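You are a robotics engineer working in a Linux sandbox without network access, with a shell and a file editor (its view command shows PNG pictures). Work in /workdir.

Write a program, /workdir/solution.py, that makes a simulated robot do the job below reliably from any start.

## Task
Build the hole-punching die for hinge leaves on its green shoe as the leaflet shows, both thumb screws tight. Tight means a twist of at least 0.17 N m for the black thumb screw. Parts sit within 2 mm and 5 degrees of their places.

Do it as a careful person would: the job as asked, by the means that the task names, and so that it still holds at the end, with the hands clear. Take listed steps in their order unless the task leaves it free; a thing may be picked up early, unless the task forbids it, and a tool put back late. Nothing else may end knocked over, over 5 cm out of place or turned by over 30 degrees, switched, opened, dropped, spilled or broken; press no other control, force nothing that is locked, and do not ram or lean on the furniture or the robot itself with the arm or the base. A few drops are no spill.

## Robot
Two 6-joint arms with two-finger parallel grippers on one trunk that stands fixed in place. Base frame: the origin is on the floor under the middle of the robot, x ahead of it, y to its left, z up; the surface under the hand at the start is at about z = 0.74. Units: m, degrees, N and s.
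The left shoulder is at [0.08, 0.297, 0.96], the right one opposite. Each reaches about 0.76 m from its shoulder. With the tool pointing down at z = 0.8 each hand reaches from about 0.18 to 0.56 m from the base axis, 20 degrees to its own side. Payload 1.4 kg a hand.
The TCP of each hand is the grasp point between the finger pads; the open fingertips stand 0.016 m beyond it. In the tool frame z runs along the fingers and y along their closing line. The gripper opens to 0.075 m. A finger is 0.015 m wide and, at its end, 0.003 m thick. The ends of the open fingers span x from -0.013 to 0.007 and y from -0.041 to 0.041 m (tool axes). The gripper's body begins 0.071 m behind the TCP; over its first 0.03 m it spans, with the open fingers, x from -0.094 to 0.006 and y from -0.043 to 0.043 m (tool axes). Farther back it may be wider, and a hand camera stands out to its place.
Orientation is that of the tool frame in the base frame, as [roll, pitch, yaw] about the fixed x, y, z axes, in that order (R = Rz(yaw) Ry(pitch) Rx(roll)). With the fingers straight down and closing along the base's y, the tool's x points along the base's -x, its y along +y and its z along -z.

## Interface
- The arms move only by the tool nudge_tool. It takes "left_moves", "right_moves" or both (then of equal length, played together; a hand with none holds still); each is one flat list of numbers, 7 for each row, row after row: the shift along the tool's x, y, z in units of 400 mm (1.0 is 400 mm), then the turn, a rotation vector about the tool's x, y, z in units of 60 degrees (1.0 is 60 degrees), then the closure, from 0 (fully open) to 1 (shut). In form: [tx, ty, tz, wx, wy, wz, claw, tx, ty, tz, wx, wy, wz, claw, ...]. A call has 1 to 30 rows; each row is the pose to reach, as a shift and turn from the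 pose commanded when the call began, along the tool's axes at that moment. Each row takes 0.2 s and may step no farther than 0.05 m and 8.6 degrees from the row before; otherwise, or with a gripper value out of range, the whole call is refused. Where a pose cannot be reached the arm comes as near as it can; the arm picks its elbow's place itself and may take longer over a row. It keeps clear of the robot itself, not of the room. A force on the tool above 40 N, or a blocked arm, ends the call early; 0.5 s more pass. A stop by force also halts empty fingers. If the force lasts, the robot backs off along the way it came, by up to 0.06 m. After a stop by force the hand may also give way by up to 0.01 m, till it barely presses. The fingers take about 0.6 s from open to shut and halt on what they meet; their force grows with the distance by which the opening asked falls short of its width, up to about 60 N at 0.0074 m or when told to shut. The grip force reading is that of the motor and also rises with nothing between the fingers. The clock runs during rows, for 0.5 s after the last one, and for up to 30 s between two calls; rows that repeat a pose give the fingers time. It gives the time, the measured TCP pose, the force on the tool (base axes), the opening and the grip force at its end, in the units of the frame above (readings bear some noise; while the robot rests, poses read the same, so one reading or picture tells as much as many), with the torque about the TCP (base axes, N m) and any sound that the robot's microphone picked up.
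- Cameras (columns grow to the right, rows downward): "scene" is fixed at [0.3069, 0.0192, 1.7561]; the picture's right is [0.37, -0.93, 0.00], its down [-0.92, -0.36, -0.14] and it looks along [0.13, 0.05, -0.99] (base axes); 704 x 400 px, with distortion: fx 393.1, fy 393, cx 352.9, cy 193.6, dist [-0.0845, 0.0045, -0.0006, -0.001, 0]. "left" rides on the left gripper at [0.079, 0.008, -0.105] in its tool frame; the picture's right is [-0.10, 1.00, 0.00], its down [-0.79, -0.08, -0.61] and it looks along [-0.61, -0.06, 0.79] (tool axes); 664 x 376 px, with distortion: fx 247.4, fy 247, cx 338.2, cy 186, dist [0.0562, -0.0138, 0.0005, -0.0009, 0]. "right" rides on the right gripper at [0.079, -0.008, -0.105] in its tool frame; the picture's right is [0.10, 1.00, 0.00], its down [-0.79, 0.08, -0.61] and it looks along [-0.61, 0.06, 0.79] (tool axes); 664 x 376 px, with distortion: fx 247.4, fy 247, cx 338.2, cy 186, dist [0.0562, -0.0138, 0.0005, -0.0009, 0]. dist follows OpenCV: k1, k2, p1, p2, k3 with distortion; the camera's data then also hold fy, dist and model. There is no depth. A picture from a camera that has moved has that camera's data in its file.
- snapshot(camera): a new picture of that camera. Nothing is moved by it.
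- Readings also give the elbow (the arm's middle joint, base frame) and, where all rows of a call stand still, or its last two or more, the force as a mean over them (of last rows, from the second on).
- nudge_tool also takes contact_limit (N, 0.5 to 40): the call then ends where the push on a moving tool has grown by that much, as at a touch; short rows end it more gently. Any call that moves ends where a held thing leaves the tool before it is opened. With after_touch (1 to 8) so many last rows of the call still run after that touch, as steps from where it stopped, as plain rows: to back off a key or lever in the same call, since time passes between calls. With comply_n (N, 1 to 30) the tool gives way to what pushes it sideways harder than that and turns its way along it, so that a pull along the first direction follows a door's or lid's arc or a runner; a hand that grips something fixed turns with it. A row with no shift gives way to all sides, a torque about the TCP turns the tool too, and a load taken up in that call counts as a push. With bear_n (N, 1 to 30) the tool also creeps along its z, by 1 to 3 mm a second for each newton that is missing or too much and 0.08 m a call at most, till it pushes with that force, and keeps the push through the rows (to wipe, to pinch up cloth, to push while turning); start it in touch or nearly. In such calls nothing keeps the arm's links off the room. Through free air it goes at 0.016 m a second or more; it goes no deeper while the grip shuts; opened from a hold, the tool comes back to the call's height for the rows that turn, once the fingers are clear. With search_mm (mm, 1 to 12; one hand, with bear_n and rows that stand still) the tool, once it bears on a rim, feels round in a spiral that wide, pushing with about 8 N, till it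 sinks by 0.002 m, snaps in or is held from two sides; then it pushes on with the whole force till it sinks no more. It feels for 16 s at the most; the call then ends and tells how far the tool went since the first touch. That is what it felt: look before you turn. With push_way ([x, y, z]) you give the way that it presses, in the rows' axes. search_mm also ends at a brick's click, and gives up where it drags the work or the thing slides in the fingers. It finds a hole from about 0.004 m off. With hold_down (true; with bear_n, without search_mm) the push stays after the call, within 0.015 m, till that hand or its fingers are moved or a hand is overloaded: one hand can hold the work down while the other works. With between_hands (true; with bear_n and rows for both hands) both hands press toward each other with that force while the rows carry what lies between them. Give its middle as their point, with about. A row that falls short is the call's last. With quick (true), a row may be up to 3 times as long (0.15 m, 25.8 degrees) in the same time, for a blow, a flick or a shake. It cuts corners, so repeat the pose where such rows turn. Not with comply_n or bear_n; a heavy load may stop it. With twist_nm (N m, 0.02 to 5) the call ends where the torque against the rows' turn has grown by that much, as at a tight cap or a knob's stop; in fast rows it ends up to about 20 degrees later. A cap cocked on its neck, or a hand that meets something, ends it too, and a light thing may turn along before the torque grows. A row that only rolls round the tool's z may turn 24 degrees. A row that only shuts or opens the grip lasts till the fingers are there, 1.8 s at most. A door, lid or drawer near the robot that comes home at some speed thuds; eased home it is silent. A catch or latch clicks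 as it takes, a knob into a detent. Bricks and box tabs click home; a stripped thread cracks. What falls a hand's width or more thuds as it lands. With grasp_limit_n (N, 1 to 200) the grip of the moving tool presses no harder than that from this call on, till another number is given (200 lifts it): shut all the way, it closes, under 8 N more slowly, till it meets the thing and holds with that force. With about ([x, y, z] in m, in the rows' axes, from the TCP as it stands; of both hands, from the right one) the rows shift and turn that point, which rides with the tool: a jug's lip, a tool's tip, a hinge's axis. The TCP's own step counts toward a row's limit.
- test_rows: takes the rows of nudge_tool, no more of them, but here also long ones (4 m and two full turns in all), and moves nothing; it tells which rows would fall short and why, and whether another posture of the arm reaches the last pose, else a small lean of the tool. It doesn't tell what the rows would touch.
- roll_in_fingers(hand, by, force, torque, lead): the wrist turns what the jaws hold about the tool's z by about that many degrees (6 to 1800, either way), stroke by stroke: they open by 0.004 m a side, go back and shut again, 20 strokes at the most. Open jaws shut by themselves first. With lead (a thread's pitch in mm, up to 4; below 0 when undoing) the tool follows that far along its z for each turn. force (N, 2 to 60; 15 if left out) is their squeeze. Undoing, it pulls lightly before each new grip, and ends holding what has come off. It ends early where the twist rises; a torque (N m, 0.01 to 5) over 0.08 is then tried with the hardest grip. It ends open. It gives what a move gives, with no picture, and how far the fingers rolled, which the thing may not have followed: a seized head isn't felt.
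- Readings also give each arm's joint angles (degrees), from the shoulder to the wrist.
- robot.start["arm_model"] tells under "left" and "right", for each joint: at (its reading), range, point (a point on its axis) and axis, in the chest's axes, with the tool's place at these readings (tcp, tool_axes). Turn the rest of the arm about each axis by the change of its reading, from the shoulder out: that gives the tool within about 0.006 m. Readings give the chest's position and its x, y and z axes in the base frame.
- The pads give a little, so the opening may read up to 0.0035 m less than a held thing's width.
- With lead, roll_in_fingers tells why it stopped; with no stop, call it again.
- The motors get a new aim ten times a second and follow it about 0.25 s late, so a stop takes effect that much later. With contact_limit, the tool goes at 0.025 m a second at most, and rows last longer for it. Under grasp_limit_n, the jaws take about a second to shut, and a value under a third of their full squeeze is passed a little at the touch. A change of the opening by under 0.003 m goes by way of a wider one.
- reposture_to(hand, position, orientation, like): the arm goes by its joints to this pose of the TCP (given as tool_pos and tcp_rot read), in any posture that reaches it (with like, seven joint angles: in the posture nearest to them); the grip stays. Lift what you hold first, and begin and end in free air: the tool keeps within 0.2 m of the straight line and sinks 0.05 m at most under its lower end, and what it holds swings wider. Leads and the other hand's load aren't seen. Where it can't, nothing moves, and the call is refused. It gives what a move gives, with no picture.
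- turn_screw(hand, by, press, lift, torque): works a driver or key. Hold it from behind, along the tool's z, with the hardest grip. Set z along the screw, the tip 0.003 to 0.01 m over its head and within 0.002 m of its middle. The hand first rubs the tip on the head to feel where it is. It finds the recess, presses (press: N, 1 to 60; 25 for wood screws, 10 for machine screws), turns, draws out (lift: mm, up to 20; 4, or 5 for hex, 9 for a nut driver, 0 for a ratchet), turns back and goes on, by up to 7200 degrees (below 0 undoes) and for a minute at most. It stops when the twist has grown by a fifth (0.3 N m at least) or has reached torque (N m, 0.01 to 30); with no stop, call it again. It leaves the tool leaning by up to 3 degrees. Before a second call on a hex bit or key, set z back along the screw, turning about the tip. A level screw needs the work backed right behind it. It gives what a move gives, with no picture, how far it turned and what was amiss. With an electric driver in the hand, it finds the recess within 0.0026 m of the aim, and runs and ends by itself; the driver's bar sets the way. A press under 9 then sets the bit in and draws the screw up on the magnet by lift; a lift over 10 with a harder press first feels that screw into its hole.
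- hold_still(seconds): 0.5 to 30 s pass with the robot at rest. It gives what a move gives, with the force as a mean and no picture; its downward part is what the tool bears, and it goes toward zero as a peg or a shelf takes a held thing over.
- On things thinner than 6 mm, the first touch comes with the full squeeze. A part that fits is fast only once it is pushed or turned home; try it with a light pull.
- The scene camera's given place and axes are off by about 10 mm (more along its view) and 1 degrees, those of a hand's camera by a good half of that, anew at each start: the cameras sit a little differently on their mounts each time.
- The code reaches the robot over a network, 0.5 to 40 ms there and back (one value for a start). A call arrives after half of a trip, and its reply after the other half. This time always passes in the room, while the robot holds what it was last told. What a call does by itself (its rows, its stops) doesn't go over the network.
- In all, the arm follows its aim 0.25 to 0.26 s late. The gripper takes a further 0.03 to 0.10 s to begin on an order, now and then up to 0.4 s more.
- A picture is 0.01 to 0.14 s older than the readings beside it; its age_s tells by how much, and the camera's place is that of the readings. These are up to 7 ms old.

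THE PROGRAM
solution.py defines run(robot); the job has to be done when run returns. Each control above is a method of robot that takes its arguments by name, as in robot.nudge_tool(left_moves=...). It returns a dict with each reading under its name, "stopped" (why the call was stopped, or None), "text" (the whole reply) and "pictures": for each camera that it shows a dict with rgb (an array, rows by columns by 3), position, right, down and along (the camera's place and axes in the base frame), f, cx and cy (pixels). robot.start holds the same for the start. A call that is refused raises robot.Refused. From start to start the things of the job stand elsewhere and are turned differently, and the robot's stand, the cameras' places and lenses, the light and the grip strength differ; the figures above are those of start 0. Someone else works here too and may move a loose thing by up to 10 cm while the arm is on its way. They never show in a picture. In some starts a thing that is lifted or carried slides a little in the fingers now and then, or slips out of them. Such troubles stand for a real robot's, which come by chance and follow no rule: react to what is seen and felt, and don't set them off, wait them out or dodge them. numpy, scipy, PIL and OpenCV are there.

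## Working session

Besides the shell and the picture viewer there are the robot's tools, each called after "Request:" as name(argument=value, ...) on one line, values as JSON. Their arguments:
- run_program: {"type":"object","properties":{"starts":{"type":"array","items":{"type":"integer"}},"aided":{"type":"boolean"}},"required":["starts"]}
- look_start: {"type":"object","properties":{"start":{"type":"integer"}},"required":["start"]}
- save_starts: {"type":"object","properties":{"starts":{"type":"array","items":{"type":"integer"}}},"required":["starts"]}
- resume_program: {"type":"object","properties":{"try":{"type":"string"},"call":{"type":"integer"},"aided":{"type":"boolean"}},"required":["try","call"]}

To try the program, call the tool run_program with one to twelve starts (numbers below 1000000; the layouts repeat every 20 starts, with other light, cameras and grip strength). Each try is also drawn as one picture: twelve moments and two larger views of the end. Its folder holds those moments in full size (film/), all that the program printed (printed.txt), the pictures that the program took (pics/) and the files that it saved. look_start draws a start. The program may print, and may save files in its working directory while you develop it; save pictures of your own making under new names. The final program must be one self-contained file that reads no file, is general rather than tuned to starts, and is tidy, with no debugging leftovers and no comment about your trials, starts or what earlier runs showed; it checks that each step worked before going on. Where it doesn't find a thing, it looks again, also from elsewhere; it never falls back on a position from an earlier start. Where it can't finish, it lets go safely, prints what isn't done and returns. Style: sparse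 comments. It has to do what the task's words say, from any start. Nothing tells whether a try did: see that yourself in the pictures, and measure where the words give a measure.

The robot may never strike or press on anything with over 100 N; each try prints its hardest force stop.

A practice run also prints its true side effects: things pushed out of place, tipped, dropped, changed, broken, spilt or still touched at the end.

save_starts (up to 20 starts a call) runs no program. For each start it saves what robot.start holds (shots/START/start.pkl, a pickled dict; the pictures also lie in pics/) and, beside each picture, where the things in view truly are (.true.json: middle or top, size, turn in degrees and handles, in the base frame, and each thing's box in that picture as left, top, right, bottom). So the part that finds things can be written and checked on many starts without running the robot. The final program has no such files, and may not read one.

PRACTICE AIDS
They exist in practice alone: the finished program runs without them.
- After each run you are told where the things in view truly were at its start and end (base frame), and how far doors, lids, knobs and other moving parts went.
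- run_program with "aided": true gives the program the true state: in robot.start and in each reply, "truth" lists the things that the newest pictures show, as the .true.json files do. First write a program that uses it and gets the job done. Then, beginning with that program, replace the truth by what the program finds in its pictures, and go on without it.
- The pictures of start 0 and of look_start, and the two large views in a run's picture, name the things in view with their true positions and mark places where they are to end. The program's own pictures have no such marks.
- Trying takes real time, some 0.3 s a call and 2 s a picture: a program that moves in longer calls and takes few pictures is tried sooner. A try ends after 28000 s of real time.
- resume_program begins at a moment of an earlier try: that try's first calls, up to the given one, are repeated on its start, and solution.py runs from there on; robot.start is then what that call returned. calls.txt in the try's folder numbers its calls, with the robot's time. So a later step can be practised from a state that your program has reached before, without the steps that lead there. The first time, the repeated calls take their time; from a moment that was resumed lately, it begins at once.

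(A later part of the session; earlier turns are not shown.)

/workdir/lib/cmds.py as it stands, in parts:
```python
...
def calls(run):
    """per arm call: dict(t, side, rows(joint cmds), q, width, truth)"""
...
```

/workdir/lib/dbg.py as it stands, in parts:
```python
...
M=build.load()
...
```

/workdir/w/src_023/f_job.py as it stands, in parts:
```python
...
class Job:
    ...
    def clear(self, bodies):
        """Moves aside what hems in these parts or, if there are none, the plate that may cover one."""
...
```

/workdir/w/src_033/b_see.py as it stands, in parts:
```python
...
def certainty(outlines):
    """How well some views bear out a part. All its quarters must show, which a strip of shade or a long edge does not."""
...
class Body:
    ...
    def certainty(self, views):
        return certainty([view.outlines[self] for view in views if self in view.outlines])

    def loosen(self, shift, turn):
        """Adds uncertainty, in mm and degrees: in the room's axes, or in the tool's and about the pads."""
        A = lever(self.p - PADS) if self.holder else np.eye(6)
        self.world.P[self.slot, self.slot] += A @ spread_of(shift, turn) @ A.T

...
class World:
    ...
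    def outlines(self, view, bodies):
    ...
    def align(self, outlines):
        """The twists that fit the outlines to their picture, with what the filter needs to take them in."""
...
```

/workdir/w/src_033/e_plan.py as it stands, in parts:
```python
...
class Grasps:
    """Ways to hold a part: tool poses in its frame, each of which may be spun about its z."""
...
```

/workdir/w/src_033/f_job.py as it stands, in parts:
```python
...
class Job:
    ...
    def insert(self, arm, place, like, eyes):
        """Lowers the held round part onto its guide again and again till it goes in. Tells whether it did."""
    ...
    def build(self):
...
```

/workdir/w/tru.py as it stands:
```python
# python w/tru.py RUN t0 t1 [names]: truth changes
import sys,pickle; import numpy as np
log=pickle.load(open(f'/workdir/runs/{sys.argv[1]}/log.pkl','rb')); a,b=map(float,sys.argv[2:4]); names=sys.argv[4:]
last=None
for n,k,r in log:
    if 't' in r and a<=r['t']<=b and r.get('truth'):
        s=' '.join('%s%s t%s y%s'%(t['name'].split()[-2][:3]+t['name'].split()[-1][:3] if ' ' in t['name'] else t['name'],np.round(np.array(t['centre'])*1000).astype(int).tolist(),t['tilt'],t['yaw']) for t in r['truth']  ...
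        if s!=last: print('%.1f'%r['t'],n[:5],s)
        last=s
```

```bash
cd /workdir; cat src/d_find.py
```

```text
# ---------------------------------------------------------------- finding things

# The two colour differences of each kind, and how far they stray.
COLOURS = {'shoe': (-33, 6, 12), 'rack': (8, 19, 12), 'tray': (8, 19, 12), 'leaflet': (-4, 0, 12), 'bush': (13, 50, 20),
           'spring': (62, 32, 25), 'top plate': (-30, -52, 20), 'die plate': (-7, -8, 8), 'punch plate': (-4, 0, 9),
           'screw': (-6, -7, 9), 'punch': (-4, 0, 15), 'dowel': (0, 6, 20), 'pillar': (0, 6, 20)}
SPOTS = {'shoe': corners((-25, 25), (-60, 60), (0,)), 'rack': corners((-40, 25), (-60, 50), (0,)),
         'tray': corners((-100, 0, 100), (-85, 85), (-12,)), 'leaflet': corners((5,), (-30, 0, 30), (9.4,))}
RACK_DEPTH = .015
TABLE_EDGE = .17
SURE, FAIR, LIKELY = .46, .36, .3


def holes_for(shape):
    """Where the foot of a part stands in each hole of the rack that takes it."""
    return [np.array([x * MM, y * MM, -RACK_DEPTH]) for x, y, r in RACK_HOLES if 0 < r * MM - shape.shaft < 1.1 * MM and shape.height > .03]


def colour_match(kind, pixels):
    red, yellow, spread = COLOURS[kind]
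    bright = pixels[..., 0] > 490 if kind == 'leaflet' else 1
    return bright * np.exp(-((pixels[..., 1] - red) ** 2 + (pixels[..., 2] - yellow) ** 2) / (2 * spread ** 2))


def colour_spots(kind):
    shape = SHAPES[kind]
    if kind in SPOTS:
        return SPOTS[kind] * MM
    if shape.round:
        return np.outer([.3, .55, .8], UP) * shape.height
    return corners((-.3, .3), (-.35, 0, .35), (1,)) * [shape.width, shape.length, shape.height]


class Search:
    """Looks for things in several views at once, leaving out what the known things explain.

    A round part that does not stand upright is believed only if the views are close.
    """

    def __init__(self, world, views, middle=(.5, 0), half=(.32, .6), close=False):
        self.world, self.views, self.close = world, views, close
        self.middle, self.half = np.array(middle[:2]), np.array(half)
        self.leads = []
        self.refresh()

    def refresh(self):
        self.fields, self.masks = {}, {}
        placed = self.world.lying()
        self.relief = Relief([b for b in placed if not b.shape.round])
        for view in self.views:
            mask = view.inside(np.indices(view.size[::-1], np.int16)[::-1].transpose(1, 2, 0)).astype(np.uint8)
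            known = [(s, *b.pose()[:2]) for b in placed if b.kind not in FIXTURES for s in b.shape.solids]
            for solid, p, R in view.fingers + known:
                C = (solid.points @ R.T + p - view.p) @ view.R
                if C[:, 2].min() > .01:
                    hull = cv2.convexHull(view.pixel(C).round().astype(np.int32))
                    cv2.fillConvexPoly(mask, hull, 0)
                    cv2.polylines(mask, [hull], True, 0, 3)
            for body in placed:
                if body.kind in FIXTURES:
                    lines = body.shape.lines
                    ends = (lines[:, None, :3] + lines[:, None, 3:] * [[-.5], [.5]]) @ body.R.T + body.p
                    ends = ends[((ends - view.p) @ view.R[:, 2] > .03).all(1)]
                    cv2.polylines(mask, list(view.project(ends).round().astype(np.int32)), False, 0, 2)
            self.masks[view] = Field(mask[..., None].astype(np.float32), 1)

    def field(self, view, blur):
        if (view, blur) not in self.fields:
            mask = self.masks[view].values()
            edges = cv2.GaussianBlur(view.edge_field(.6).values() * mask, (0, 0), blur) * (blur ** 2 + 1) ** .5
            self.fields[view, blur] = Field(np.dstack([edges, mask]), 2.54)
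        return self.fields[view, blur]

    def worth(self, view, P, size):
        """How much a view tells about things of this size at P."""
        C = (P - view.p) @ view.R
        distance = norm(C, axis=-1)
        near = (abs(view.pixel(C) - view.centre) < view.size / 2 + (250 * size / distance)[..., None]).all(-1)
        return np.minimum((.25 + size) / distance, 1.3) ** 2 * (near & (C[..., 2] > .03) & (distance < .56 + size))

    def colour(self, kind, P, R):
        spots = P[:, None] + colour_spots(kind) @ R.transpose(0, 2, 1)
        total, weight = np.zeros(len(P)), np.full(len(P), .1)
        for view in self.views:
            w = self.worth(view, P, SHAPES[kind].reach)
            k = np.flatnonzero(w)
            uv = view.project(spots[k])
            seen = self.masks[view].at(uv)[..., 0] * w[k, None]
            total[k] += (seen * colour_match(kind, view.image.at(uv))).mean(1)
            weight[k] += seen.mean(1)
        return total / weight

    def edges(self, kind, P, R, blur):
        """How well the views bear out the outline at each of these poses."""
        shape = SHAPES[kind]
        total, weight = np.zeros(len(P)), np.full(len(P), min(.7, .15 * len(self.views)))
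        floor = np.minimum(self.relief.height(P), P[:, 2] + RACK_DEPTH + 3 * MM) if shape.round else None
        for view in self.views:
            w = self.worth(view, P, shape.reach)
            k = np.flatnonzero(w)
            if not len(k):
                continue
            lines, shown, spin = shape.sketch(apply(R[k].transpose(0, 2, 1), view.p - P[k]))
            to_camera = (view.R.T @ R[k] @ yawed(spin / DEG)).transpose(0, 2, 1).astype(np.float32)
            C = lines[..., :3] @ to_camera + ((P[k] - view.p) @ view.R).astype(np.float32)[:, None]
            step = lines[..., 3:] @ to_camera
            if shape.round:
                shown = lines[..., 2] * R[k, 2, 2, None] > (floor[k] - P[k, 2] - 2 * MM)[:, None] - 9 * (R[k, 2, 2, None] < .95)
            tx, ty = (step[..., i] - C[..., i] / np.maximum(C[..., 2], .01) * step[..., 2] for i in (0, 1))
            length = np.hypot(tx, ty) + 1e-9
            field = self.field(view, blur).at(view.pixel(C))
            seen = field[..., 2] * shown * (C[..., 2] > .02) * length
            scale = w[k] / ((length * shown).sum(1) + 1e-9)
            total[k] += scale * (seen * (field[..., 0] * (ty * ty - tx * tx) - field[..., 1] * 2 * tx * ty) / length ** 2).sum(1)
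            weight[k] += scale * seen.sum(1)
        return total / weight

    def score(self, kind, P, R, blur):
        """Edges and colour together. A lying part does not count where its edges run on to both sides."""
        edges, shape = self.edges(kind, P, R, blur), SHAPES[kind]
        if shape.round and (abs(R[:, 2, 2]) < .5).any():
            ahead = R[..., 2] * [1, 1, 0] * shape.height * (abs(R[:, 2, 2, None]) < .5)
            beyond = np.minimum(self.edges(kind, P + ahead, R, blur), self.edges(kind, P - ahead, R, blur))
            edges -= np.maximum(beyond, 0) * ahead.any(1)
        return edges * (.4 + .6 * np.minimum(1.5 * self.colour(kind, P, R), 1))

    def grid(self, step):
        x, y = (np.arange(m - h, m + h, step) for m, h in zip(self.middle, self.half))
        x = x[x > TABLE_EDGE]
        P = np.stack(np.broadcast_arrays(x[:, None], y, 0), -1).reshape(-1, 3)
        P[:, 2] = self.relief.height(P)
        return P

    def cluttered(self, step, count, heights):
        """The places on the table and the flat things over which most unexplained edges show."""
        P = self.grid(step)
        for leaflet in self.world.all('leaflet'):
            P = P[leaflet.shape.solids[0].distance((P - leaflet.p) @ leaflet.R) > 4 * MM]
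        total, weight = np.zeros(len(P)), np.full(len(P), .2)
        for view in self.views:
            mask = self.masks[view].values()[..., 0]
            clutter = cv2.GaussianBlur(norm(view.edge_field(.6).values(), axis=2) * mask, (0, 0), 4)
            w = self.worth(view, P, .02)
            k = np.flatnonzero(w)
            found = Field(np.dstack([np.sqrt(clutter), mask]), 1).at(view.project(P[k, None] + np.outer(heights, UP)))
            total[k] += w[k] * found.prod(2).mean(1)
            weight[k] += w[k] * found[..., 1].mean(1)
        return P[np.argsort(-total / weight)[:count]]

    def climb(self, kind, P, R, shift, turn, blurs):
        """Improves poses by trial, shifting them and turning them about their middles. Returns them as finds, best first."""
        random, centre, count = self.world.random, SHAPES[kind].centre, 40
        for i, blur in enumerate(blurs):
            noise = random.normal(size=(len(P), count, 6)) * .7 ** i * (random.random((len(P), count, 6)) < .6)
            noise[:, 0] = 0
            turns = Rotation.from_rotvec((noise[..., 3:] * turn * DEG).reshape(-1, 3)).as_matrix()
            Rs = R.repeat(count, 0) @ turns
            Ps = ((P + R @ centre)[:, None] + noise[..., :3] * shift * MM).reshape(-1, 3) - Rs @ centre
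            scores = self.edges(kind, Ps, Rs, blur).reshape(-1, count)
            best = scores.argmax(1) + count * np.arange(len(P))
            P, R = Ps[best], Rs[best]
        return sorted(zip(self.score(kind, P, R, 1), [kind] * len(P), P, R), key=lambda found: -found[0])

    def best(self, kind, P, R, shift, turn, blurs, count, likeness=.2):
        """The few best poses, after improving those that stand out among the given ones."""
        if len(P):
            colour = self.colour(kind, P, R)
            P, R = P[colour > likeness], R[colour > likeness]
        if not len(P):
            return []
        scores = np.concatenate([self.score(kind, P[i:i + 1000], R[i:i + 1000], blurs[0]) for i in range(0, len(P), 1000)])
        middles, chosen = P + R @ SHAPES[kind].centre, []
        while len(chosen) < count and scores.max() > .03:
            chosen.append(scores.argmax())
            scores[norm(middles - middles[chosen[-1]], axis=1) < .014] = 0
        return self.climb(kind, P[chosen], R[chosen], shift, turn, blurs) if chosen else []

    def fixture(self, kind, yaws):
        P, R = self.grid(10 * MM) * [1, 1, 0] + FIXTURES[kind] * UP, yawed(np.mean(yaws))
        P = P[self.relief.height(P[:, None] + colour_spots(kind) @ R.T).max(1) < TABLE + MM]
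        P = P[self.colour(kind, P, np.tile(R, (len(P), 1, 1))) > (.3 if len(yaws) > 1 else 0)]
        P, R = P.repeat(len(yaws), 0), np.tile(yawed(yaws), (len(P), 1, 1))
        return self.best(kind, P, R, [5, 8, 0], [0, 0, 2], (4, 4, 4, 2, 2, 2, 1, 1), 8, .05)

    def resting(self, kind, places, turns):
        """Poses with each of the turns and the middle over each of the places."""
        return (places[:, None] + SHAPES[kind].resting(turns)).reshape(-1, 3), np.tile(turns, (len(places), 1, 1))

    def plate(self, kind, everywhere):
        places = self.grid(8 * MM)
        places[:, 2] = self.relief.height(places, .04)
        places = places[places[:, 2] < .8]
        if not everywhere:
            places = places[abs(places[:, 2] - FIXTURES['tray']) < 2 * MM]
        places = places[self.colour(kind, *self.resting(kind, places, EYE[None])) > .1]
        turns = yawed(np.arange(0, 180, 7.5) if everywhere else np.arange(-15, 16, 5))
        free = everywhere * np.array([4, 7])
        return self.best(kind, *self.resting(kind, places, turns), [4, 4, 4 * everywhere], [*free, 3],
                         (4, 4, 4, 2, 2, 2, 2, 1, 1, 1), 8)

    def standing(self, kind, places):
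        return self.best(kind, *self.resting(kind, places, EYE[None]), [1.5, 1.5, .5], [1, 1, 0], (2, 2, 1, 1, 1), 12)

    def in_rack(self, kind):
        P = np.array([rack.point(*hole) for rack in self.world.all('rack') for hole in holes_for(SHAPES[kind])])
        P = P[(abs(P[:, :2] - self.middle) < self.half).all(1)]
        return self.best(kind, P, np.tile(EYE, (len(P), 1, 1)), [.7, .7, 0], [2, 2, 0], (2, 1, 1), 9)

    def fallen(self, kind, places):
        headings = np.arange(0, 180 if SHAPES[kind].even else 360, 15)
        P, R = SHAPES[kind].laid(self.relief, places.repeat(len(headings), 0), np.tile(headings, len(places)))
        level = abs(R[:, 2, 2]) < .5
        return self.best(kind, P[level], R[level], [2.5, 2.5, 0], [7, 0, 0], (3, 3, 2, 2, 2, 1, 1, 1), 12)

    def on_its_head(self, kind, places):
        return self.best(kind, *self.resting(kind, places, turned(1, [180])), [2.5, 2.5, 0], 0, (2, 2, 1, 1, 1), 6)

    def rethink(self, kind, p, R):
        """The best of the poses that are easily taken for one another: a plate rolled, a lying part slid or reversed."""
        shape, blurs = SHAPES[kind], (2, 2, 2, 1, 1, 1)
        if not shape.round:
            turns = R @ turned(1, np.arange(-28, 29, 7))
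            return self.climb(kind, p + (R - turns) @ shape.centre, turns, 2, [1.5, 4, 1], blurs)[0][2:]
        if abs(R[2, 2]) > .7:
            return p, R
        middles = p + R @ shape.centre + np.outer(np.tile(np.arange(-12, 13, 3), 2) * MM, R[:, 2])
        poses = shape.laid(self.relief, middles, bearing(R[:, 2]) + np.repeat([0, 180], 9))
        return self.climb(kind, *poses, [1, 1, 0], [3, 0, 0], blurs[2:])[0][2:]

    def adopt(self, found, wanted, least, sure):
        """Takes the surest finds into the world while their kind is wanted. Less sure ones are noted as leads."""
        world, tried = self.world, []
        for score, kind, p, R in found:
            if score > least and world.has_room(SHAPES[kind], p + R @ SHAPES[kind].centre):
                value, p, R = world.trial(kind, *self.rethink(kind, p, R), self.views)
                middle = p + R @ SHAPES[kind].centre
                value += .3 * max(score - .35, 0) * (abs(R[2, 2]) < .7) - .04 * world.doubted(kind, middle)
                tried.append((value, kind, middle, p, R))
        for value, kind, middle, p, R in sorted(tried, key=lambda find: -find[0]):
            if value > LIKELY and world.has_room(SHAPES[kind], middle):
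                dev('tried', kind, middle, lean(R[:, 2]), value, value > sure and kind in wanted)  # DEV
                if value > sure and kind in wanted and (self.close or R[2, 2] > .7):
                    world.suppose(kind, p, R)
                    wanted.remove(kind)
                    self.refresh()
                else:
                    self.leads.append((value, kind, middle))

    def parts(self, wanted, sure):
        """Finds what it can of the wanted kinds, and strikes those from the list."""
        for everywhere in (False, True):
            for kind in [k for k in wanted if not SHAPES[k].round and (everywhere or k != 'top plate')]:
                self.adopt(self.plate(kind, everywhere)[:3], wanted, .35, sure)
        self.adopt([f for k in sorted({'pillar', 'dowel'} & set(wanted)) for f in self.in_rack(k)], wanted, .05, min(sure, .41))
        for bar in (sure + .07, sure):
            kinds = sorted({k for k in wanted if SHAPES[k].round})
            places = self.cluttered(3 * MM, 9000, (.008, .018, .036))
            found = [f for k in kinds for f in self.standing(k, places)[:wanted.count(k) + 4]]
            if bar == sure:
                places = self.cluttered(5 * MM, 800, (.006,))
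                found += [f for k in kinds for f in self.fallen(k, places)[:5]]
                found += [f for k in kinds if not SHAPES[k].even for f in self.on_its_head(k, places)[:2]]
            self.adopt(found, wanted, .12, bar)
```

```bash
cd /workdir; awk '$1>=340 && $1<=480' runs/033_start100/out.txt | cut -c1-170 | head -90; python w/tru.py 033_start100 355 480 pillar | cut -c1-120 | awk 'NR%2==1' | head -50
```

```text
 341    pressed [-0.9 -0.5 -0.0] 6.90 [ 1.9 -1.1  2.6]
 344    pushed [ 1.2 -0.0  2.0] [-5.2  3.9 11.5]
 345    look [0.80 -1.00] foot [10.4 -0.  23. ] axis [38.7  0. ] sd [0.4 0.2 0.5]
 345    seen [-0.3 -0.0 -0.0] 7.09
 348    look [0.71 0.67] bush [ 0.498 -0.004  0.762] lean 1.5
 348    left at [-0.0 -0.6 -0.3] 1.46
 348 TAKE pillar [0.53  0.318 0.748] lean 0.3 arm 0 cost 0.78 0.18 tilt 14.79
 354    look [0.63] pillar [0.532 0.318 0.748] lean 0.3
 357    lower [ 1.6  0.3  1.1]
 357    look [0.58] pillar [0.532 0.318 0.748] lean 0.3
 359    grip 10.90
 361    look [0.61] foot [26.   0.  85.1] axis [17.5  0. ] sd [0.8 0.2 0.8]
 361  PUT cost 0.25 True foot [26.   0.  85.1] axis [17.5  0. ] sd [0.8 0.2 0.8]
 370    look [0.67 0.58] foot [25.7 -0.2 87.8] axis [16.4 -0.2] sd [0.3 0.2 0.5]
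 374    landed [ 4.9 -4.1 -0.0] -11.64 aim [ 0.0  0.0  0.0] trim [-1.9  1.1  0.0]
 375    look [0.66 0.54] foot [36.2 -1.  84.2] axis [24. -1.] sd [0.4 0.2 0.5]
 375    seen [-3.6  0.8 -0.0] -13.42
 378    landed [-1.3 -0.5 -0.0] 2.99 aim [ 0.0 -0.1 -0.0] trim [-1.9  1.1  0.0]
 379    pressed [-1.3 -1.1 -0.0] 4.27 [-2.2  1.6  4.2]
 383    pushed [ 8.6 -3.9 11.7] [-1.6  0.2 14.6]
 384    look [0.71 0.40] foot [43.8 -1.2 81.2] axis [30.1 -1.3] sd [0.5 0.2 0.4]
 384    seen [ 0.3 -0.7 -0.0] 4.37
 387    landed [ 9.0 -8.0 -0.0] -11.01 aim [-0.2  0.4 -0.0] trim [-1.3  1.3  0.0]
 388    look [0.64 0.53] foot [52.2 -1.7 77.8] axis [37.1 -1.9] sd [0.3 0.2 0.4]
 388    seen [ 1.9 -4.2 -0.0] -10.89
 392    landed [-0.8 -0.2 -0.0] 1.17 aim [-0.2  0.4 -0.0] trim [-1.3  1.3  0.0]
 393    pressed [-1.4 -0.7 -0.0] 6.60 [ 0.2  0.5  4.2]
 397    pushed [12.2 -5.7  9.4] [-2.7  0.3 15.8]
 398    look [0.57 0.28] foot [59.8 -1.3 71.7] axis [43.9 -1.9] sd [0.6 0.2 0.5]
 398    seen [ 2.0 -1.7 -0.0] 7.01
 401    landed [-3.0 -0.7 -0.0] 2.47 aim [-0.2  0.4 -0.0] trim [-1.1  1.5  0.0]
 404    landed [-2.8 -0.7 -0.0] 2.18 aim [-0.2  0.4 -0.0] trim [-0.1  2.0  0.0]
 407    landed [11.5 -3.1 -0.0] -9.07 aim [-0.2  0.4 -0.0] trim [ 0.9  2.4  0.0]
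 408    look [0.59 0.62] foot [58.8 -1.1 72.3] axis [43.3 -1.5] sd [0.3 0.2 0.4]
 408    seen [14.2 -1.8 -0.0] -10.46
 412    landed [-0.1 -0.0 -0.0] 2.59 aim [-0.2  0.4 -0.0] trim [ 0.9  2.4  0.0]
 413    pressed [-0.8  0.0 -0.0] 6.67 [ 0.4  0.5  3.7]
 416    pushed [11.1 -3.1  9.9] [-2.9  0.3 13.3]
 417    look [0.57 0.39] foot [62.9 -1.4 67.2] axis [47.6 -1.8] sd [0.4 0.2 0.5]
 417    seen [ 3.3 -1.8 -0.0] 6.20
 421    landed [11.0 -3.7 -0.0] -9.74 aim [-0.2  0.4 -0.0] trim [ 0.9  2.5  0.0]
 422    look [0.61 0.58] foot [70.5 -1.3 59.8] axis [55.6 -2.1] sd [0.3 0.2 0.4]
 422    seen [ 2.3  1.8 -0.0] -9.38
 424 TROUBLE  the pillar does not go in
 424  PUT cost 10.54 True foot [70.5 -1.3 59.8] axis [55.6 -2.1] sd [0.3 0.2 0.4]
 438    look [0.63 0.54] foot [71.4 -1.2 59.8] axis [55.3 -1.8] sd [0.4 0.2 0.4]
 441    landed [ 7.9 -2.7 -0.0] -7.65 aim [ 0.0  0.0  0.0] trim [ 0.9  2.5  0.0]
 442    look [0.75 0.57] foot [71.4 -1.4 56.8] axis [56.8 -2.2] sd [0.3 0.2 0.3]
 442    seen [ 7.6 -0.0 -0.0] -10.37
 445    landed [ 8.0 -4.2 -0.0] -9.15 aim [ 0.1 -0.1  0.0] trim [ 0.9  2.5  0.0]
 446    look [0.69 0.56] foot [71.9 -1.5 56.6] axis [57.1 -2.4] sd [0.4 0.2 0.4]
 446    seen [ 8.2 -3.6 -0.0] -10.17
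 450    landed [-0.1 -0.4 -0.0] 0.14 aim [ 0.1 -0.1  0.0] trim [ 0.9  2.5  0.0]
 451    pressed [-0.7  0.6 -0.0] 6.92 [ 0.8  0.9  4.6]
 454    pushed [ 6.1 -6.4  9.1] [-1.4  1.5 12.9]
 455    look [0.65 0.45] foot [76.  -3.1 50.1] axis [62.6 -4.9] sd [0.6 0.2 0.5]
 455    seen [ 0.5 -0.6 -0.0] 7.42
 459    landed [ 7.3 -2.7 -0.0] -9.05 aim [-0.2  0.4  0.0] trim [ 1.0  2.7  0.0]
 460    look [0.73 0.54] foot [75.4 -2.7 50.4] axis [62.2 -4.5] sd [0.5 0.2 0.4]
 460    seen [ 8.1 -2.5 -0.0] -10.07
 463    landed [ 0.1  0.2 -0.0] 2.12 aim [-0.2  0.4  0.0] trim [ 1.0  2.7  0.0]
 465    pressed [-0.7  1.8 -0.0] 7.07 [ 0.1  0.3  4.1]
 468    pushed [ 5.8 -4.4  9.4] [-0.9  1.0 12.4]
 469    look [0.65 0.44] foot [78.1 -3.6 43.8] axis [67.4 -7. ] sd [0.6 0.2 0.4]
 469    seen [ 0.5 -0.2 -0.0] 6.84
 472    landed [-0.2  0.2 -0.0] 0.82 aim [-0.5  0.4 -0.0] trim [ 0.9  2.8  0.0]
 474    pressed [-0.9  2.0 -0.0] 6.03 [ 0.6  0.5  4.2]
 477    pushed [ 6.7 -4.9 10.6] [-4.0  0.9 11.0]
 478    look [0.57 0.49] foot [80.2 -4.6 38.7] axis [ 71.3 -10.5] sd [0.7 0.2 0.5]
 478    seen [ 0.9 -1.6 -0.0] 7.05
357.3 nudge guipil[535, 380, 794] t0 y-90.0 guipil[535, 320, 794] t0 y-90.0
366.0 nudge guipil[535, 380, 794] t0 y-90.0 guipil[503, 94, 809] t2 y-127.0
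374.8 nudge guipil[535, 380, 794] t0 y-90.0 guipil[505, 98, 808] t4 y-126.0
379.4 nudge guipil[535, 380, 794] t0 y-90.0 guipil[504, 97, 791] t1 y-126.0
382.7 nudge guipil[535, 380, 794] t0 y-90.0 guipil[507, 96, 791] t4 y-125.0
391.8 nudge guipil[535, 380, 794] t0 y-90.0 guipil[504, 97, 797] t2 y-126.0
394.8 nudge guipil[535, 380, 794] t0 y-90.0 guipil[507, 96, 791] t4 y-125.0
401.0 nudge guipil[535, 380, 794] t0 y-90.0 guipil[504, 98, 796] t2 y-125.0
407.3 nudge guipil[535, 380, 794] t0 y-90.0 guipil[517, 96, 808] t4 y-125.0
413.0 nudge guipil[535, 380, 794] t0 y-90.0 guipil[504, 98, 791] t1 y-126.0
416.1 nudge guipil[535, 380, 794] t0 y-90.0 guipil[508, 96, 791] t4 y-125.0
423.6 nudge guipil[535, 380, 794] t0 y-90.0 guipil[514, 96, 834] t4 y-125.0
433.1 nudge guipil[535, 380, 794] t0 y-90.0 guipil[503, 97, 816] t0 y-173.0
441.1 nudge guipil[535, 380, 794] t0 y-90.0 guipil[512, 97, 808] t2 y-174.0
445.4 nudge guipil[535, 380, 794] t0 y-90.0 guipil[512, 94, 808] t2 y-174.0
451.1 nudge guipil[535, 380, 794] t0 y-90.0 guipil[505, 98, 791] t1 y-173.0
454.2 nudge guipil[535, 380, 794] t0 y-90.0 guipil[506, 95, 791] t4 y-174.0
463.1 nudge guipil[535, 380, 794] t0 y-90.0 guipil[505, 98, 796] t1 y-173.0
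466.1 nudge guipil[535, 380, 794] t0 y-90.0 guipil[506, 95, 791] t2 y-174.0
468.8 nudge guipil[535, 380, 794] t0 y-90.0 guipil[506, 95, 791] t3 y-174.0
473.6 nudge guipil[535, 380, 794] t0 y-90.0 guipil[504, 98, 791] t2 y-173.0
479.1 nudge guipil[535, 380, 794] t0 y-90.0 guipil[505, 97, 791] t0 y-173.0
```

```bash
cd /workdir; sed -n 120,200p lib/dbg.py; cat w/v.py; grep -n checkpoint runs/033_start100/out.txt | head -12
```

```text
        for v in a[0]: keep(robot,v,'%d %s t%.0f'%(sum(n=='note' and 'view' in k for n,k,r in robot.log),v.arm.name[0],now(robot)))
        if a[1]: dev('print','   look',[v.share(a[1]) if a[1] in v.outlines else -1. for v in a[0]],a[1])
    elif what=='checkpoint': checkpoint(robot,*a)
    else: robot.note(**{what:a})
M.dev=dev
def slim(r): return {k:v for k,v in r.items() if k!='pictures'}
Log.save=lambda s: pickle.dump([(n,k,slim(r)) for n,k,r in s.log],open('log.pkl','wb'))
def dev_run(robot,after=None):
    robot=Log(robot); STATE['robot']=robot
    with Quiet():
        try:
            job=restore(robot) or Job(robot)
            (after or Job.build)(job)
        except Exception: traceback.print_exc(file=sys.stdout)
        print('END t=%.0f cpu=%.0f'%(now(robot),time.process_time()))
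    robot.save()
import sys
def dev_run(robot):
    robot=Log(robot); STATE['robot']=robot; t0=time.time()
    with Quiet():
        try: M.run(robot)
        except Exception: traceback.print_exc(file=sys.stdout)
        print('END t=%.0f cpu=%.0f real=%.0f'%(now(robot),time.process_time(),time.time()-t0))
    robot.save()
def checkpoint(robot,obj,label=''):
    n=sum(x[0] not in('note','start') for x in robot.log)
    pickle.dump((n,obj),open(f'ck_{n}.pkl','wb')); print(f'[checkpoint {label}: call {n} t={now(robot)} cpu={time.process_time():.0f}]')

NUM={}
class Cap(BaseException): pass
class Log:
    def __init__(s,robot):
        s.r=robot; s.log=[('start',{},slim(robot.start))]; s.start=robot.start; s.Refused=robot.Refused; s.truth=robot.start.get('truth'); s.n=0; s.cap=CAP; s.shots=0
    def __getattr__(s,n):
        if n.startswith('__'): raise AttributeError(n)
        def f(**k):
            r=getattr(s.r,n)(**k); s.n+=1; s.log.append((n,k,slim(r))); s.truth=r.get('truth') or s.truth
            for c,p in (r.get('pictures') or {}).items(): NUM[id(p['rgb'])]=s.shots; s.log[-1][2]['shot']=s.shots; s.log[-1][2]['lens']={k:v for k,v in p.items() if k!='rgb'}; s.shots+=1
            if r.get('t',0)>s.cap: s.cap=1e9; raise Cap()
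            return r
        return f
    def note(s,**k): s.log.append(('note',k,{}))
    def save(s): pickle.dump(s.log,open('log.pkl','wb'))
    def __getstate__(s): return {}
CAP=3300
def keep(robot,v,tag=''):
    robot.note(view=dict(tag=tag,call=NUM.get(id(v.rgb)),p=v.p,R=v.R,focal=v.focal,centre=v.centre,dist=v.dist,side=v.arm.name,tool=v.arm.tool(v.state)[:2],
        bodies=[(b.kind,)+b.pose()[:2] for b in v.arm.world.bodies],dots=[(o.body.kind,o.fit,(o.uv+o.shift@o.twist).astype(np.float32)) for o in v.outlines.values()]))
class Kept(View):
    @property
    def rgb(s): return s.__dict__['rgb'] if 'rgb' in s.__dict__ else cv2.imread('/workdir/runs/%s/pics/%03d_%s.png'%(s.run,s.call,s.side))[...,::-1].copy()
def kept(run):
    out=[]
    for n,k,r in pickle.load(open(f'/workdir/runs/{run}/log.pkl','rb')):
        if n=='note' and 'view' in k:
            v=Kept.__new__(Kept); v.__dict__.update(k['view']); v.run=run; v.size=np.array([664,376]); v.cache={}; out.append(v)
    return out
def checkpoint(robot,obj,label=''):
    g,obj.grasps=obj.grasps,None
    pickle.dump((robot.n,obj),open(f'ck_{robot.n}.pkl','wb')); obj.grasps=g; print(f'[checkpoint {label}: call {robot.n} t={now(robot)} cpu={time.process_time():.0f}]')
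def verdict(robot,first):
    pil=min([t['centre'] for t in first if t['name']=='guide pillar'],key=lambda c:c[1]); sh=np.array([pil[0]-.03,pil[1]-.295,.762]); o=[]
    for t in robot.snapshot(camera='scene').get('truth') or []:
        k=NAMES.get(t['name'],t['name']); c=(np.array(t['centre'])-sh)/MM
        st=[s for s in STEPS if s[0]==k]
        if st: c-=[0,min(st[0][1],key=lambda y:abs(y-c[1])),(51 if k=='screw' else st[0][2])+SHAPES[k].height/2/MM]
        o.append('%s(%.0f,%.0f,%.0f%s)'%(k[:2]+'P'*('plate' in k),*c,',t%d'%t['tilt'] if t['tilt']>1 else ''))
    print('TRUTH',' '.join(o).replace('-0','0'))
def dev_run(robot,main=None):
    import resource
    robot=Log(robot); STATE['robot']=robot; t0=time.time(); first=robot.truth
    with Quiet():
        try: (main or M.run)(robot)
        except Cap: print('Stopped: CAP')
        except Exception: traceback.print_exc(file=sys.stdout)
        if first: verdict(robot,first)
        print('END t=%.0f cpu=%.0f real=%.0f mem=%.0f'%(now(robot),time.process_time(),time.time()-t0,resource.getrusage(0).ru_maxrss/1e3))
    robot.save()
import functools,glob
@functools.lru_cache(64)
def picfiles(run): return [f for f in sorted(glob.glob(f'/workdir/runs/{run}/pics/*.png'),key=lambda f:int(os.path.basename(f).split('_')[0])) if not os.path.basename(f).startswith('000')]
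# python w/v.py RUN list | RUN i,j,k [y z | kind] [half] [scale]
import sys; sys.path.insert(0,'/workdir/lib')
from dbg import *
V=kept(sys.argv[1])
if sys.argv[2]=='list': print([v.tag for v in V]); sys.exit()
idx=[]
for s in sys.argv[2].split(','):
    if s[0]=='t':
        a,b=map(float,s[1:].split('-')); idx+=[i for i,v in enumerate(V) if a<=float(v.tag.split('t')[-1])<=b]
    else: idx.append(int(s))
opt=dict(a.split('=') for a in sys.argv[3:]); half=int(opt.get('h',60)); s=int(opt.get('s',3)); ims=[]
for i in idx:
    v=V[i]; shoe=[b for b in v.bodies if b[0]=='shoe'][0]
    if 'y' in opt: at=shoe[1]+shoe[2]@[0,float(opt['y'])*MM,float(opt.get('z',10))*MM]
    elif 'at' in opt: at=np.array(eval(opt['at']))
    elif 'tcp' in opt: at=v.tool[0]+v.tool[1]@[0,0,float(opt['tcp'])*MM]
    else: at=None
    ims.append(show(v,s if at is not None else int(opt.get('s',1)),at,(half,int(opt.get('hv',half))),opt.get('d','1')=='1',float(opt.get('g',1))))
grid(ims,int(opt.get('n',4 if at is not None else 2)))
44:[checkpoint survey: call 28 t=40.1 cpu=12]
61:[checkpoint dowel at 46 mm: call 56 t=86.2 cpu=13]
90:[checkpoint dowel at -46 mm: call 99 t=152.5 cpu=15]
113:[checkpoint die plate at 0 mm: call 132 t=197.2 cpu=17]
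133:[checkpoint bush at 0 mm: call 163 t=244.2 cpu=19]
158:[checkpoint bush at 26 mm: call 198 t=297.6 cpu=22]
180:[checkpoint bush at -26 mm: call 231 t=347.7 cpu=23]
247:[checkpoint pillar at 72 mm: call 329 t=480.9 cpu=28]
273:[checkpoint pillar at -72 mm: call 367 t=541.0 cpu=30]
289:[checkpoint spring at 72 mm: call 392 t=576.6 cpu=32]
306:[checkpoint spring at -72 mm: call 419 t=621.0 cpu=34]
353:[checkpoint punch plate at 0 mm: call 483 t=727.4 cpu=37]
```

```bash
cd /workdir; ls runs/033_start100/pics | wc -l; python w/v.py 033_start100 t357-384 tcp=55 h=110 hv=110 s=2 n=4
```

```text
564
```

View /workdir/w/a.png

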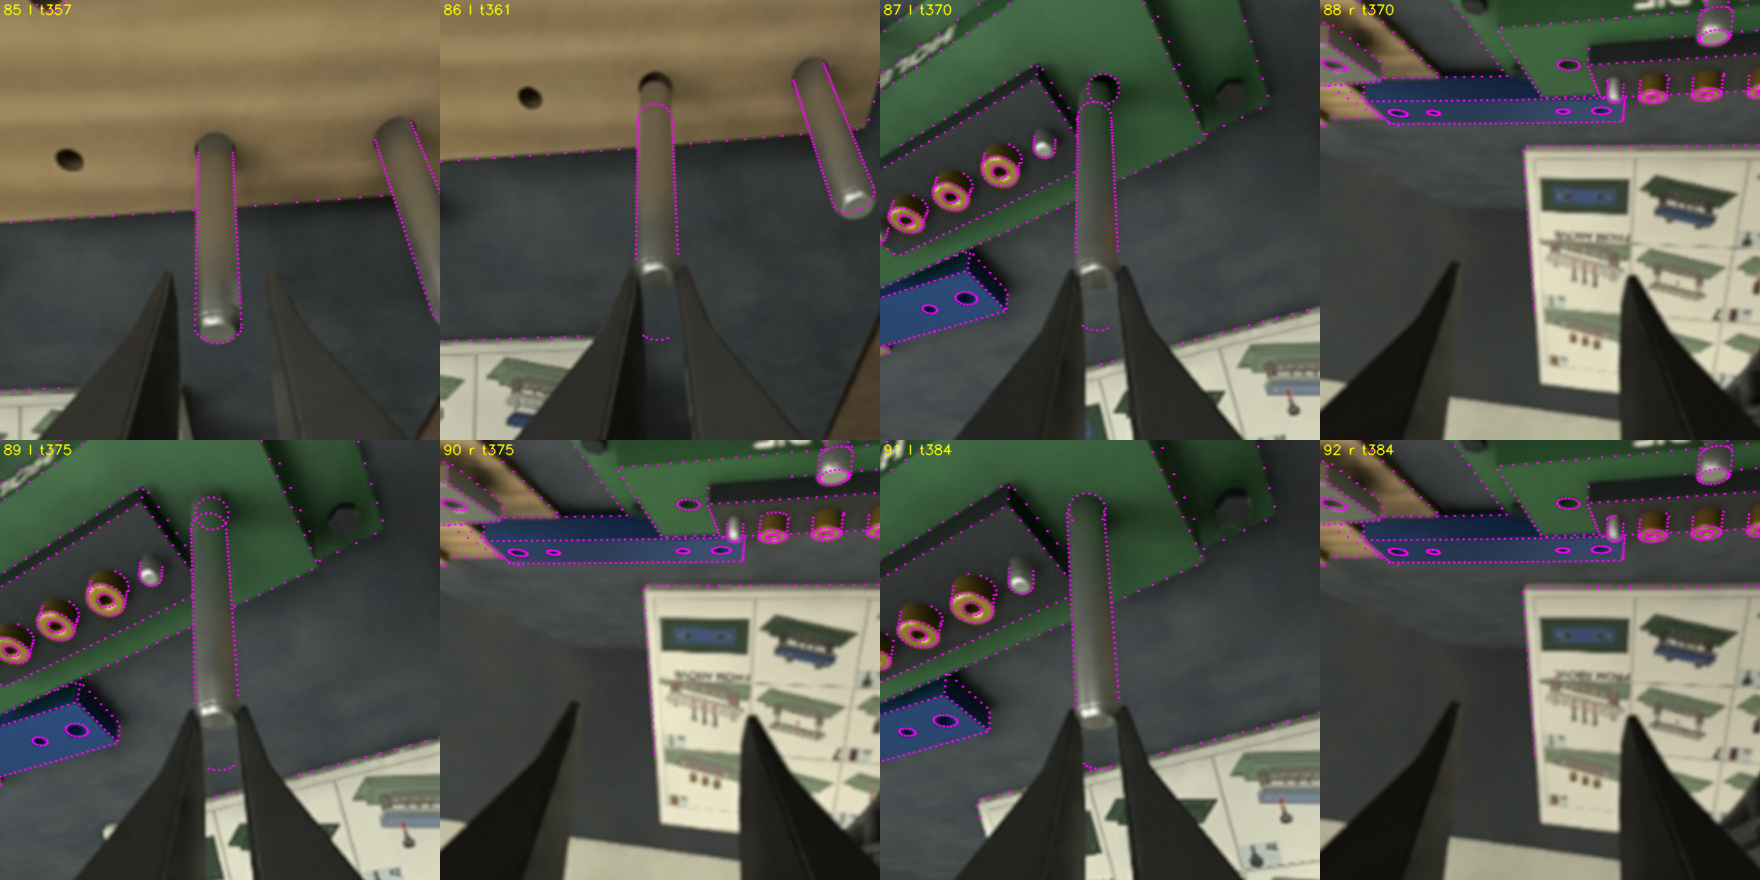

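```bash
cd /workdir; cat > w/replay.py <<'E'
import sys; sys.path.insert(0,'/workdir/lib')
from dbg import *
import dbg
class Done(BaseException): pass
class Replay:
    class Refused(Exception): pass
    def __init__(s,run,n):
        s.run=run; s.calls=[x for x in pickle.load(open(f'/workdir/runs/{run}/log.pkl','rb')) if x[0] not in('note','start')]; s.n=n; s.t=0; s.until=1e9
    def __getattr__(s,name):
        if name.startswith('__'): raise AttributeError(name)
        def f(**k):
            if s.n>=len(s.calls): raise Done('end')
            n,kk,r=s.calls[s.n]
            if n!=name:
                if name=='test_rows': raise s.Refused()
                raise Done(f'diverged at {s.n} {n} {name}')
            s.n+=1; r=dict(r); s.t=r.get('t',s.t)
            if s.t>s.until: raise Done('until')
            if n=='snapshot':
                c=kk['camera']; r['pictures']={c:dict(r['lens'],rgb=cv2.imread('/workdir/runs/%s/pics/%03d_%s.png'%(s.run,r['shot'],c))[...,::-1].copy())}
            return r
        return f
GR={kind:(Grasps.of_round if SHAPES[kind].round else Grasps.of_plate)(SHAPES[kind]) for kind,*_ in STEPS}
def load(run,n):
    n,job=pickle.load(open(f'/workdir/runs/{run}/ck_{n}.pkl','rb')); rb=Replay(run,n)
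    job.robot=rb; job.grasps=GR
    for a in job.arms: a.robot=rb
    for b in job.world.bodies: b.shape=SHAPES[b.kind]
    return job,rb
def cks(run): return sorted(int(f.split('ck_')[1][:-4]) for f in glob.glob(f'/workdir/runs/{run}/ck_*.pkl'))
E
cat > w/q6.py <<'E'
import sys; sys.path.insert(0,'/workdir/w')
from replay import *
import copy
OUT=[]
oldlook=Job.look
def look(s,arms,focus=None):
    got=[]; ol=Arm.look
    def l(a): got.append(ol(a)); return got[-1]
    Arm.look=l
    try: r=oldlook(s,arms,focus)
    finally: Arm.look=ol
    if focus is not None and focus.holder and focus.shape.round:
        w=s.world; st=w.random.bit_generator.state; p,R,P=focus.p,focus.R,w.P.copy(); prof=[]
        c0=focus.certainty(got)
        for d in range(-6,22,3):
            focus.p=p-R[:,2]*d*MM; w.P=P.copy(); focus.loosen([.7,.1,.7],[.1,.3,.1])
            o=[o for v in got for o in w.outlines(v,[focus])]
            if o: w.align(o)
            prof.append(certainty(o))
        focus.p,w.P=p,P; w.random.bit_generator.state=st
        OUT.append((s.robot.run,s.robot.t,focus.kind,len(got),r,c0,prof))
    return r
Job.look=look
M.dev=lambda *a:None
def one(run):
    OUT.clear(); C=cks(run); labels=[l for l in open(f'/workdir/runs/{run}/out.txt') if l.startswith('[checkpoint')]
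    for n,n2,l in zip(C,C[1:],labels[1:]):
        if 'plate' in l or n2-n>200 or 'screw' in l and n2-n>70: continue
        job,rb=load(run,n); rb.calls=rb.calls[:n2]
        try: job.build()
        except Done as e:
            if str(e)!='end': print(run,l.strip(),e)
    return list(OUT)
if __name__=='__main__':
    import multiprocessing
    with multiprocessing.Pool(2) as P: R=sum(P.map(one,sys.argv[1:],1),[])
    pickle.dump(R,open('/workdir/w/q6.pkl','wb')); print(len(R))
E
time python w/q6.py 033_start100 033_start104 033_start110 033_start123; python - <<'E'
import pickle,numpy as np
np.set_printoptions(precision=2,suppress=True,linewidth=170)
R=pickle.load(open('/workdir/w/q6.pkl','rb'))
for k in ('dowel','bush','pillar','spring','punch','screw'):
    c=np.array([r[5] for r in R if r[2]==k]); print(k,len(c),np.percentile(c,[0,5,25,50,75]))
for run,t,k,n,sh,c,p in R:
    p=np.array(p)
    if max(p[[0,3,4,5,6,7,8,9]])>p[2]-.03 and p.argmax() not in (1,2,3): print(run,t,k,n,round(sh,2),round(c,2),p)
E
```

```text
033_start100 [checkpoint dowel at 46 mm: call 56 t=86.2 cpu=13] diverged at 32 snapshot nudge_tool[ WARN:0@0.773] global loadsave.cpp:275 findDecoder imread_('/workdir/runs/033_start104/pics/023_left.png'): can't open/read file: check file path/integrity
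[ WARN:0@1.304] global loadsave.cpp:275 findDecoder imread_('/workdir/runs/033_start110/pics/016_left.png'): can't open/read file: check file path/integrity
[ WARN:0@1.822] global loadsave.cpp:275 findDecoder imread_('/workdir/runs/033_start123/pics/016_left.png'): can't open/read file: check file path/integrity
[ WARN:0@1.835] global loadsave.cpp:275 findDecoder imread_('/workdir/runs/033_start100/pics/023_left.png'): can't open/read file: check file path/integrity
multiprocessing.pool.RemoteTraceback: 
"""
Traceback (most recent call last):
  File "/workdir/w/q6.py", line 30, in one
    try: job.build()
         ~~~~~~~~~^^
  File "/workdir/src/f_job.py", line 1023, in build
    self.advance()
    ~~~~~~~~~~~~^^
  File "/workdir/src/f_job.py", line 1003, in advance
    arm = self.fetch(on_shoe or bodies, seat)
  File "/workdir/src/f_job.py", line 887, in fetch
    self.take(body, arm, grasp)
    ~~~~~~~~~^^^^^^^^^^^^^^^^^^
  File "/workdir/src/f_job.py", line 420, in take
    if 0 <= self.look([arm], body) < SEEN and not self.world.doubted(body.kind, body.middle()):
            ~~~~~~~~~^^^^^^^^^^^^^
  File "/workdir/w/q6.py", line 10, in look
    try: r=oldlook(s,arms,focus)
           ~~~~~~~^^^^^^^^^^^^^^
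  File "/workdir/src/f_job.py", line 238, in look
    views = [arm.look() for arm in arms]
             ~~~~~~~~^^
  File "/workdir/w/q6.py", line 8, in l
    def l(a): got.append(ol(a)); return got[-1]
                         ~~^^^
  File "/workdir/src/c_arm.py", line 158, in look
    return View(self.robot.snapshot(camera=self.name)['pictures'][self.name], self)
                ~~~~~~~~~~~~~~~~~~~^^^^^^^^^^^^^^^^^^
  File "/workdir/w/replay.py", line 20, in f
    c=kk['camera']; r['pictures']={c:dict(r['lens'],rgb=cv2.imread('/workdir/runs/%s/pics/%03d_%s.png'%(s.run,r['shot'],c))[...,::-1].copy())}
                                                        ~~~~~~~~~~~~~~~~~~~~~~~~~~~~~~~~~~~~~~~~~~~~~~~~~~~~~~~~~~~~~~~~~~~^^^^^^^^^^
TypeError: 'NoneType' object is not subscriptable
"""

The above exception was the direct cause of the following exception:

Traceback (most recent call last):
  File "/workdir/w/q6.py", line 36, in <module>
    with multiprocessing.Pool(2) as P: R=sum(P.map(one,sys.argv[1:],1),[])
                                             ~~~~~^^^^^^^^^^^^^^^^^^^^
TypeError: 'NoneType' object is not subscriptable

real	0m2.009s
user	0m3.253s
sys	0m0.135s
Traceback (most recent call last):
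  File "<stdin>", line 3, in <module>
FileNotFoundError: [Errno 2] No such file or directory: '/workdir/w/q6.pkl'
```

```bash
cd /workdir; sed -n 200,260p lib/dbg.py; ls runs/033_start100/pics | head -40 | tr '\n' ' '; head -60 runs/033_start100/calls.txt | cut -c1-120 | sed -n 26,40p
```

```text
def picfiles(run): return [f for f in sorted(glob.glob(f'/workdir/runs/{run}/pics/*.png'),key=lambda f:int(os.path.basename(f).split('_')[0])) if not os.path.basename(f).startswith('000')]
def picture(run,k): return cv2.imread(picfiles(run)[k])[...,::-1].copy()
Kept.rgb=property(lambda s:s.__dict__['rgb'] if 'rgb' in s.__dict__ else picture(s.run,s.call))
_dev=dev
def dev(what,*a):
    if what=='tried':
        if a[-1] or a[-2]>.36: _dev('print','  tried',*a)
    else: _dev(what,*a)
M.dev=dev
000_left.json 000_left.png 000_right.json 000_right.png 000_scene.json 000_scene.png 004_left.json 004_left.png 007_left.json 007_left.png 009_left.json 009_left.png 012_left.json 012_left.png 014_left.json 014_left.png 017_left.json 017_left.png 020_right.json 020_right.png 023_right.json 023_right.png 025_right.json 025_right.png 028_right.json 028_right.png 030_right.json 030_right.png 033_right.json 033_right.png 039_left.json 039_left.png 041_left.json 041_left.png 045_left.json 045_left.png 053_left.json 053_left.png 054_right.json 054_right.png 26 37.5 s nudge_tool
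27 37.6 s snapshot
28 40.1 s nudge_tool
29 50.9 s test_rows
30 56.1 s nudge_tool
31 56.1 s snapshot
32 59.6 s nudge_tool
33 59.6 s snapshot
34 61.1 s nudge_tool
35 63.1 s nudge_tool
36 63.1 s snapshot
37 63.2 s test_rows
38 67.0 s nudge_tool
39 67.1 s test_rows
40 73.6 s nudge_tool
```

```bash
cd /workdir; sed -i "s|rgb=cv2.imread('/workdir/runs/%s/pics/%03d_%s.png'%(s.run,r\['shot'\],c))\[...,::-1\].copy()|rgb=picture(s.run,r['shot'])|" w/replay.py
cat > w/q7.py <<'E'
import pickle,numpy as np
np.set_printoptions(precision=2,suppress=True,linewidth=170)
R=pickle.load(open('/workdir/w/q6.pkl','rb'))
for k in ('dowel','bush','pillar','spring','punch','screw'):
    c=np.array([r[5] for r in R if r[2]==k]); print(k,len(c),np.percentile(c,[0,5,25,50,75]))
for run,t,k,n,sh,c,p in R:
    p=np.array(p)
    if p.argmax() not in (1,2,3): print(run,t,k,n,round(sh,2),round(c,2),p)
E
time python w/q6.py 033_start100 033_start104 033_start110 033_start123; python w/q7.py
```

```text
229
dowel 41 [0.   0.   0.   0.41 0.48]
bush 44 [0.42 0.48 0.52 0.59 0.62]
pillar 47 [0.01 0.05 0.23 0.52 0.57]
spring 26 [0.02 0.04 0.36 0.48 0.55]
punch 44 [0.21 0.29 0.39 0.48 0.54]
screw 27 [0.39 0.42 0.48 0.53 0.58]
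033_start100 83.0 dowel 2 -1 0 [0 0 0 0 0 0 0 0 0 0]
033_start100 83.0 dowel 2 -1 0 [0 0 0 0 0 0 0 0 0 0]
033_start100 149.3 dowel 2 -1 0 [0 0 0 0 0 0 0 0 0 0]
033_start100 149.3 dowel 2 -1 0 [0 0 0 0 0 0 0 0 0 0]
033_start100 361.2 pillar 1 0.61 0.2 [0.2  0.19 0.17 0.13 0.17 0.14 0.07 0.23 0.24 0.27]
033_start100 370.5 pillar 2 0.67 0.15 [0.1  0.14 0.15 0.21 0.23 0.2  0.18 0.58 0.39 0.42]
033_start100 374.8 pillar 2 0.66 0.15 [0.24 0.14 0.1  0.13 0.17 0.25 0.52 0.13 0.45 0.41]
033_start100 383.9 pillar 2 0.71 0.45 [0.1  0.22 0.47 0.14 0.06 0.29 0.51 0.31 0.35 0.4 ]
033_start100 388.4 pillar 2 0.64 0.33 [0.26 0.03 0.33 0.2  0.18 0.56 0.13 0.27 0.38 0.18]
033_start100 397.7 pillar 2 0.57 0.07 [0.16 0.34 0.01 0.02 0.24 0.43 0.43 0.41 0.22 0.11]
033_start100 408.4 pillar 2 0.62 0.25 [0.29 0.4  0.26 0.44 0.33 0.55 0.55 0.41 0.23 0.21]
033_start100 417.4 pillar 2 0.57 0.4 [0.49 0.38 0.43 0.02 0.39 0.37 0.43 0.34 0.19 0.1 ]
033_start100 421.9 pillar 2 0.61 0.38 [0.29 0.22 0.44 0.42 0.47 0.35 0.5  0.15 0.11 0.09]
033_start100 438.0 pillar 2 0.63 0.21 [0.36 0.2  0.21 0.16 0.48 0.53 0.37 0.44 0.17 0.16]
033_start100 442.2 pillar 2 0.75 0.42 [0.04 0.07 0.47 0.11 0.15 0.53 0.48 0.25 0.38 0.21]
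033_start100 446.5 pillar 2 0.69 0.07 [0.07 0.09 0.46 0.51 0.09 0.52 0.42 0.45 0.48 0.23]
033_start100 455.3 pillar 2 0.65 0.08 [0.02 0.07 0.03 0.51 0.51 0.5  0.38 0.42 0.31 0.09]
033_start100 460.0 pillar 2 0.73 0.02 [0.06 0.07 0.09 0.02 0.04 0.45 0.5  0.39 0.41 0.15]
033_start100 468.8 pillar 2 0.65 0.05 [0.09 0.15 0.08 0.06 0.06 0.42 0.45 0.45 0.35 0.34]
033_start100 477.8 pillar 2 0.57 0.07 [0.06 0.05 0.08 0.06 0.06 0.44 0.47 0.43 0.38 0.35]
033_start100 573.1 spring 2 0.65 0.26 [0.01 0.08 0.29 0.24 0.03 0.32 0.3  0.05 0.28 0.09]
033_start100 606.6 spring 2 0.55 0.36 [0.13 0.17 0.36 0.28 0.13 0.   0.59 0.42 0.38 0.18]
033_start100 617.4 spring 2 0.61 0.11 [0.09 0.12 0.08 0.02 0.05 0.26 0.37 0.16 0.32 0.13]
033_start104 180.8 dowel 2 -1 0 [0 0 0 0 0 0 0 0 0 0]
033_start104 180.8 dowel 2 -1 0 [0 0 0 0 0 0 0 0 0 0]
033_start104 624.8 spring 1 0.56 0.43 [0.3  0.32 0.42 0.33 0.37 0.38 0.38 0.43 0.28 0.3 ]
033_start104 635.2 spring 2 0.43 0.36 [0.28 0.28 0.39 0.02 0.27 0.27 0.38 0.4  0.36 0.39]
033_start104 639.5 spring 2 0.39 0.02 [0.25 0.3  0.03 0.06 0.31 0.34 0.3  0.33 0.34 0.28]
033_start104 639.5 spring 2 0.49 0.02 [0.38 0.1  0.02 0.29 0.34 0.35 0.48 0.13 0.22 0.31]
033_start104 650.4 spring 2 0.59 0.18 [0.23 0.14 0.32 0.23 0.21 0.11 0.51 0.04 0.34 0.28]
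033_start104 913.5 punch 2 0.44 0.32 [0.19 0.15 0.36 0.21 0.32 0.4  0.   0.   0.   0.  ]
033_start110 113.8 dowel 2 -1 0 [0 0 0 0 0 0 0 0 0 0]
033_start110 113.8 dowel 2 -1 0 [0 0 0 0 0 0 0 0 0 0]
033_start110 162.0 dowel 2 -1 0 [0.   0.   0.   0.   0.   0.36 0.17 0.24 0.09 0.  ]
033_start110 162.0 dowel 2 -1 0 [0.   0.   0.   0.   0.   0.32 0.24 0.21 0.09 0.  ]
033_start123 174.1 dowel 2 -1 0 [0 0 0 0 0 0 0 0 0 0]
033_start123 174.1 dowel 2 -1 0 [0 0 0 0 0 0 0 0 0 0]
033_start123 912.3 screw 2 0.68 0.39 [0.54 0.15 0.4  0.25 0.27 0.19 0.18 0.16 0.15 0.21]
033_start123 919.0 screw 2 0.68 0.48 [0.56 0.13 0.49 0.25 0.39 0.34 0.22 0.16 0.23 0.18]
real	1m11.685s
user	2m19.251s
sys	0m0.690s
```

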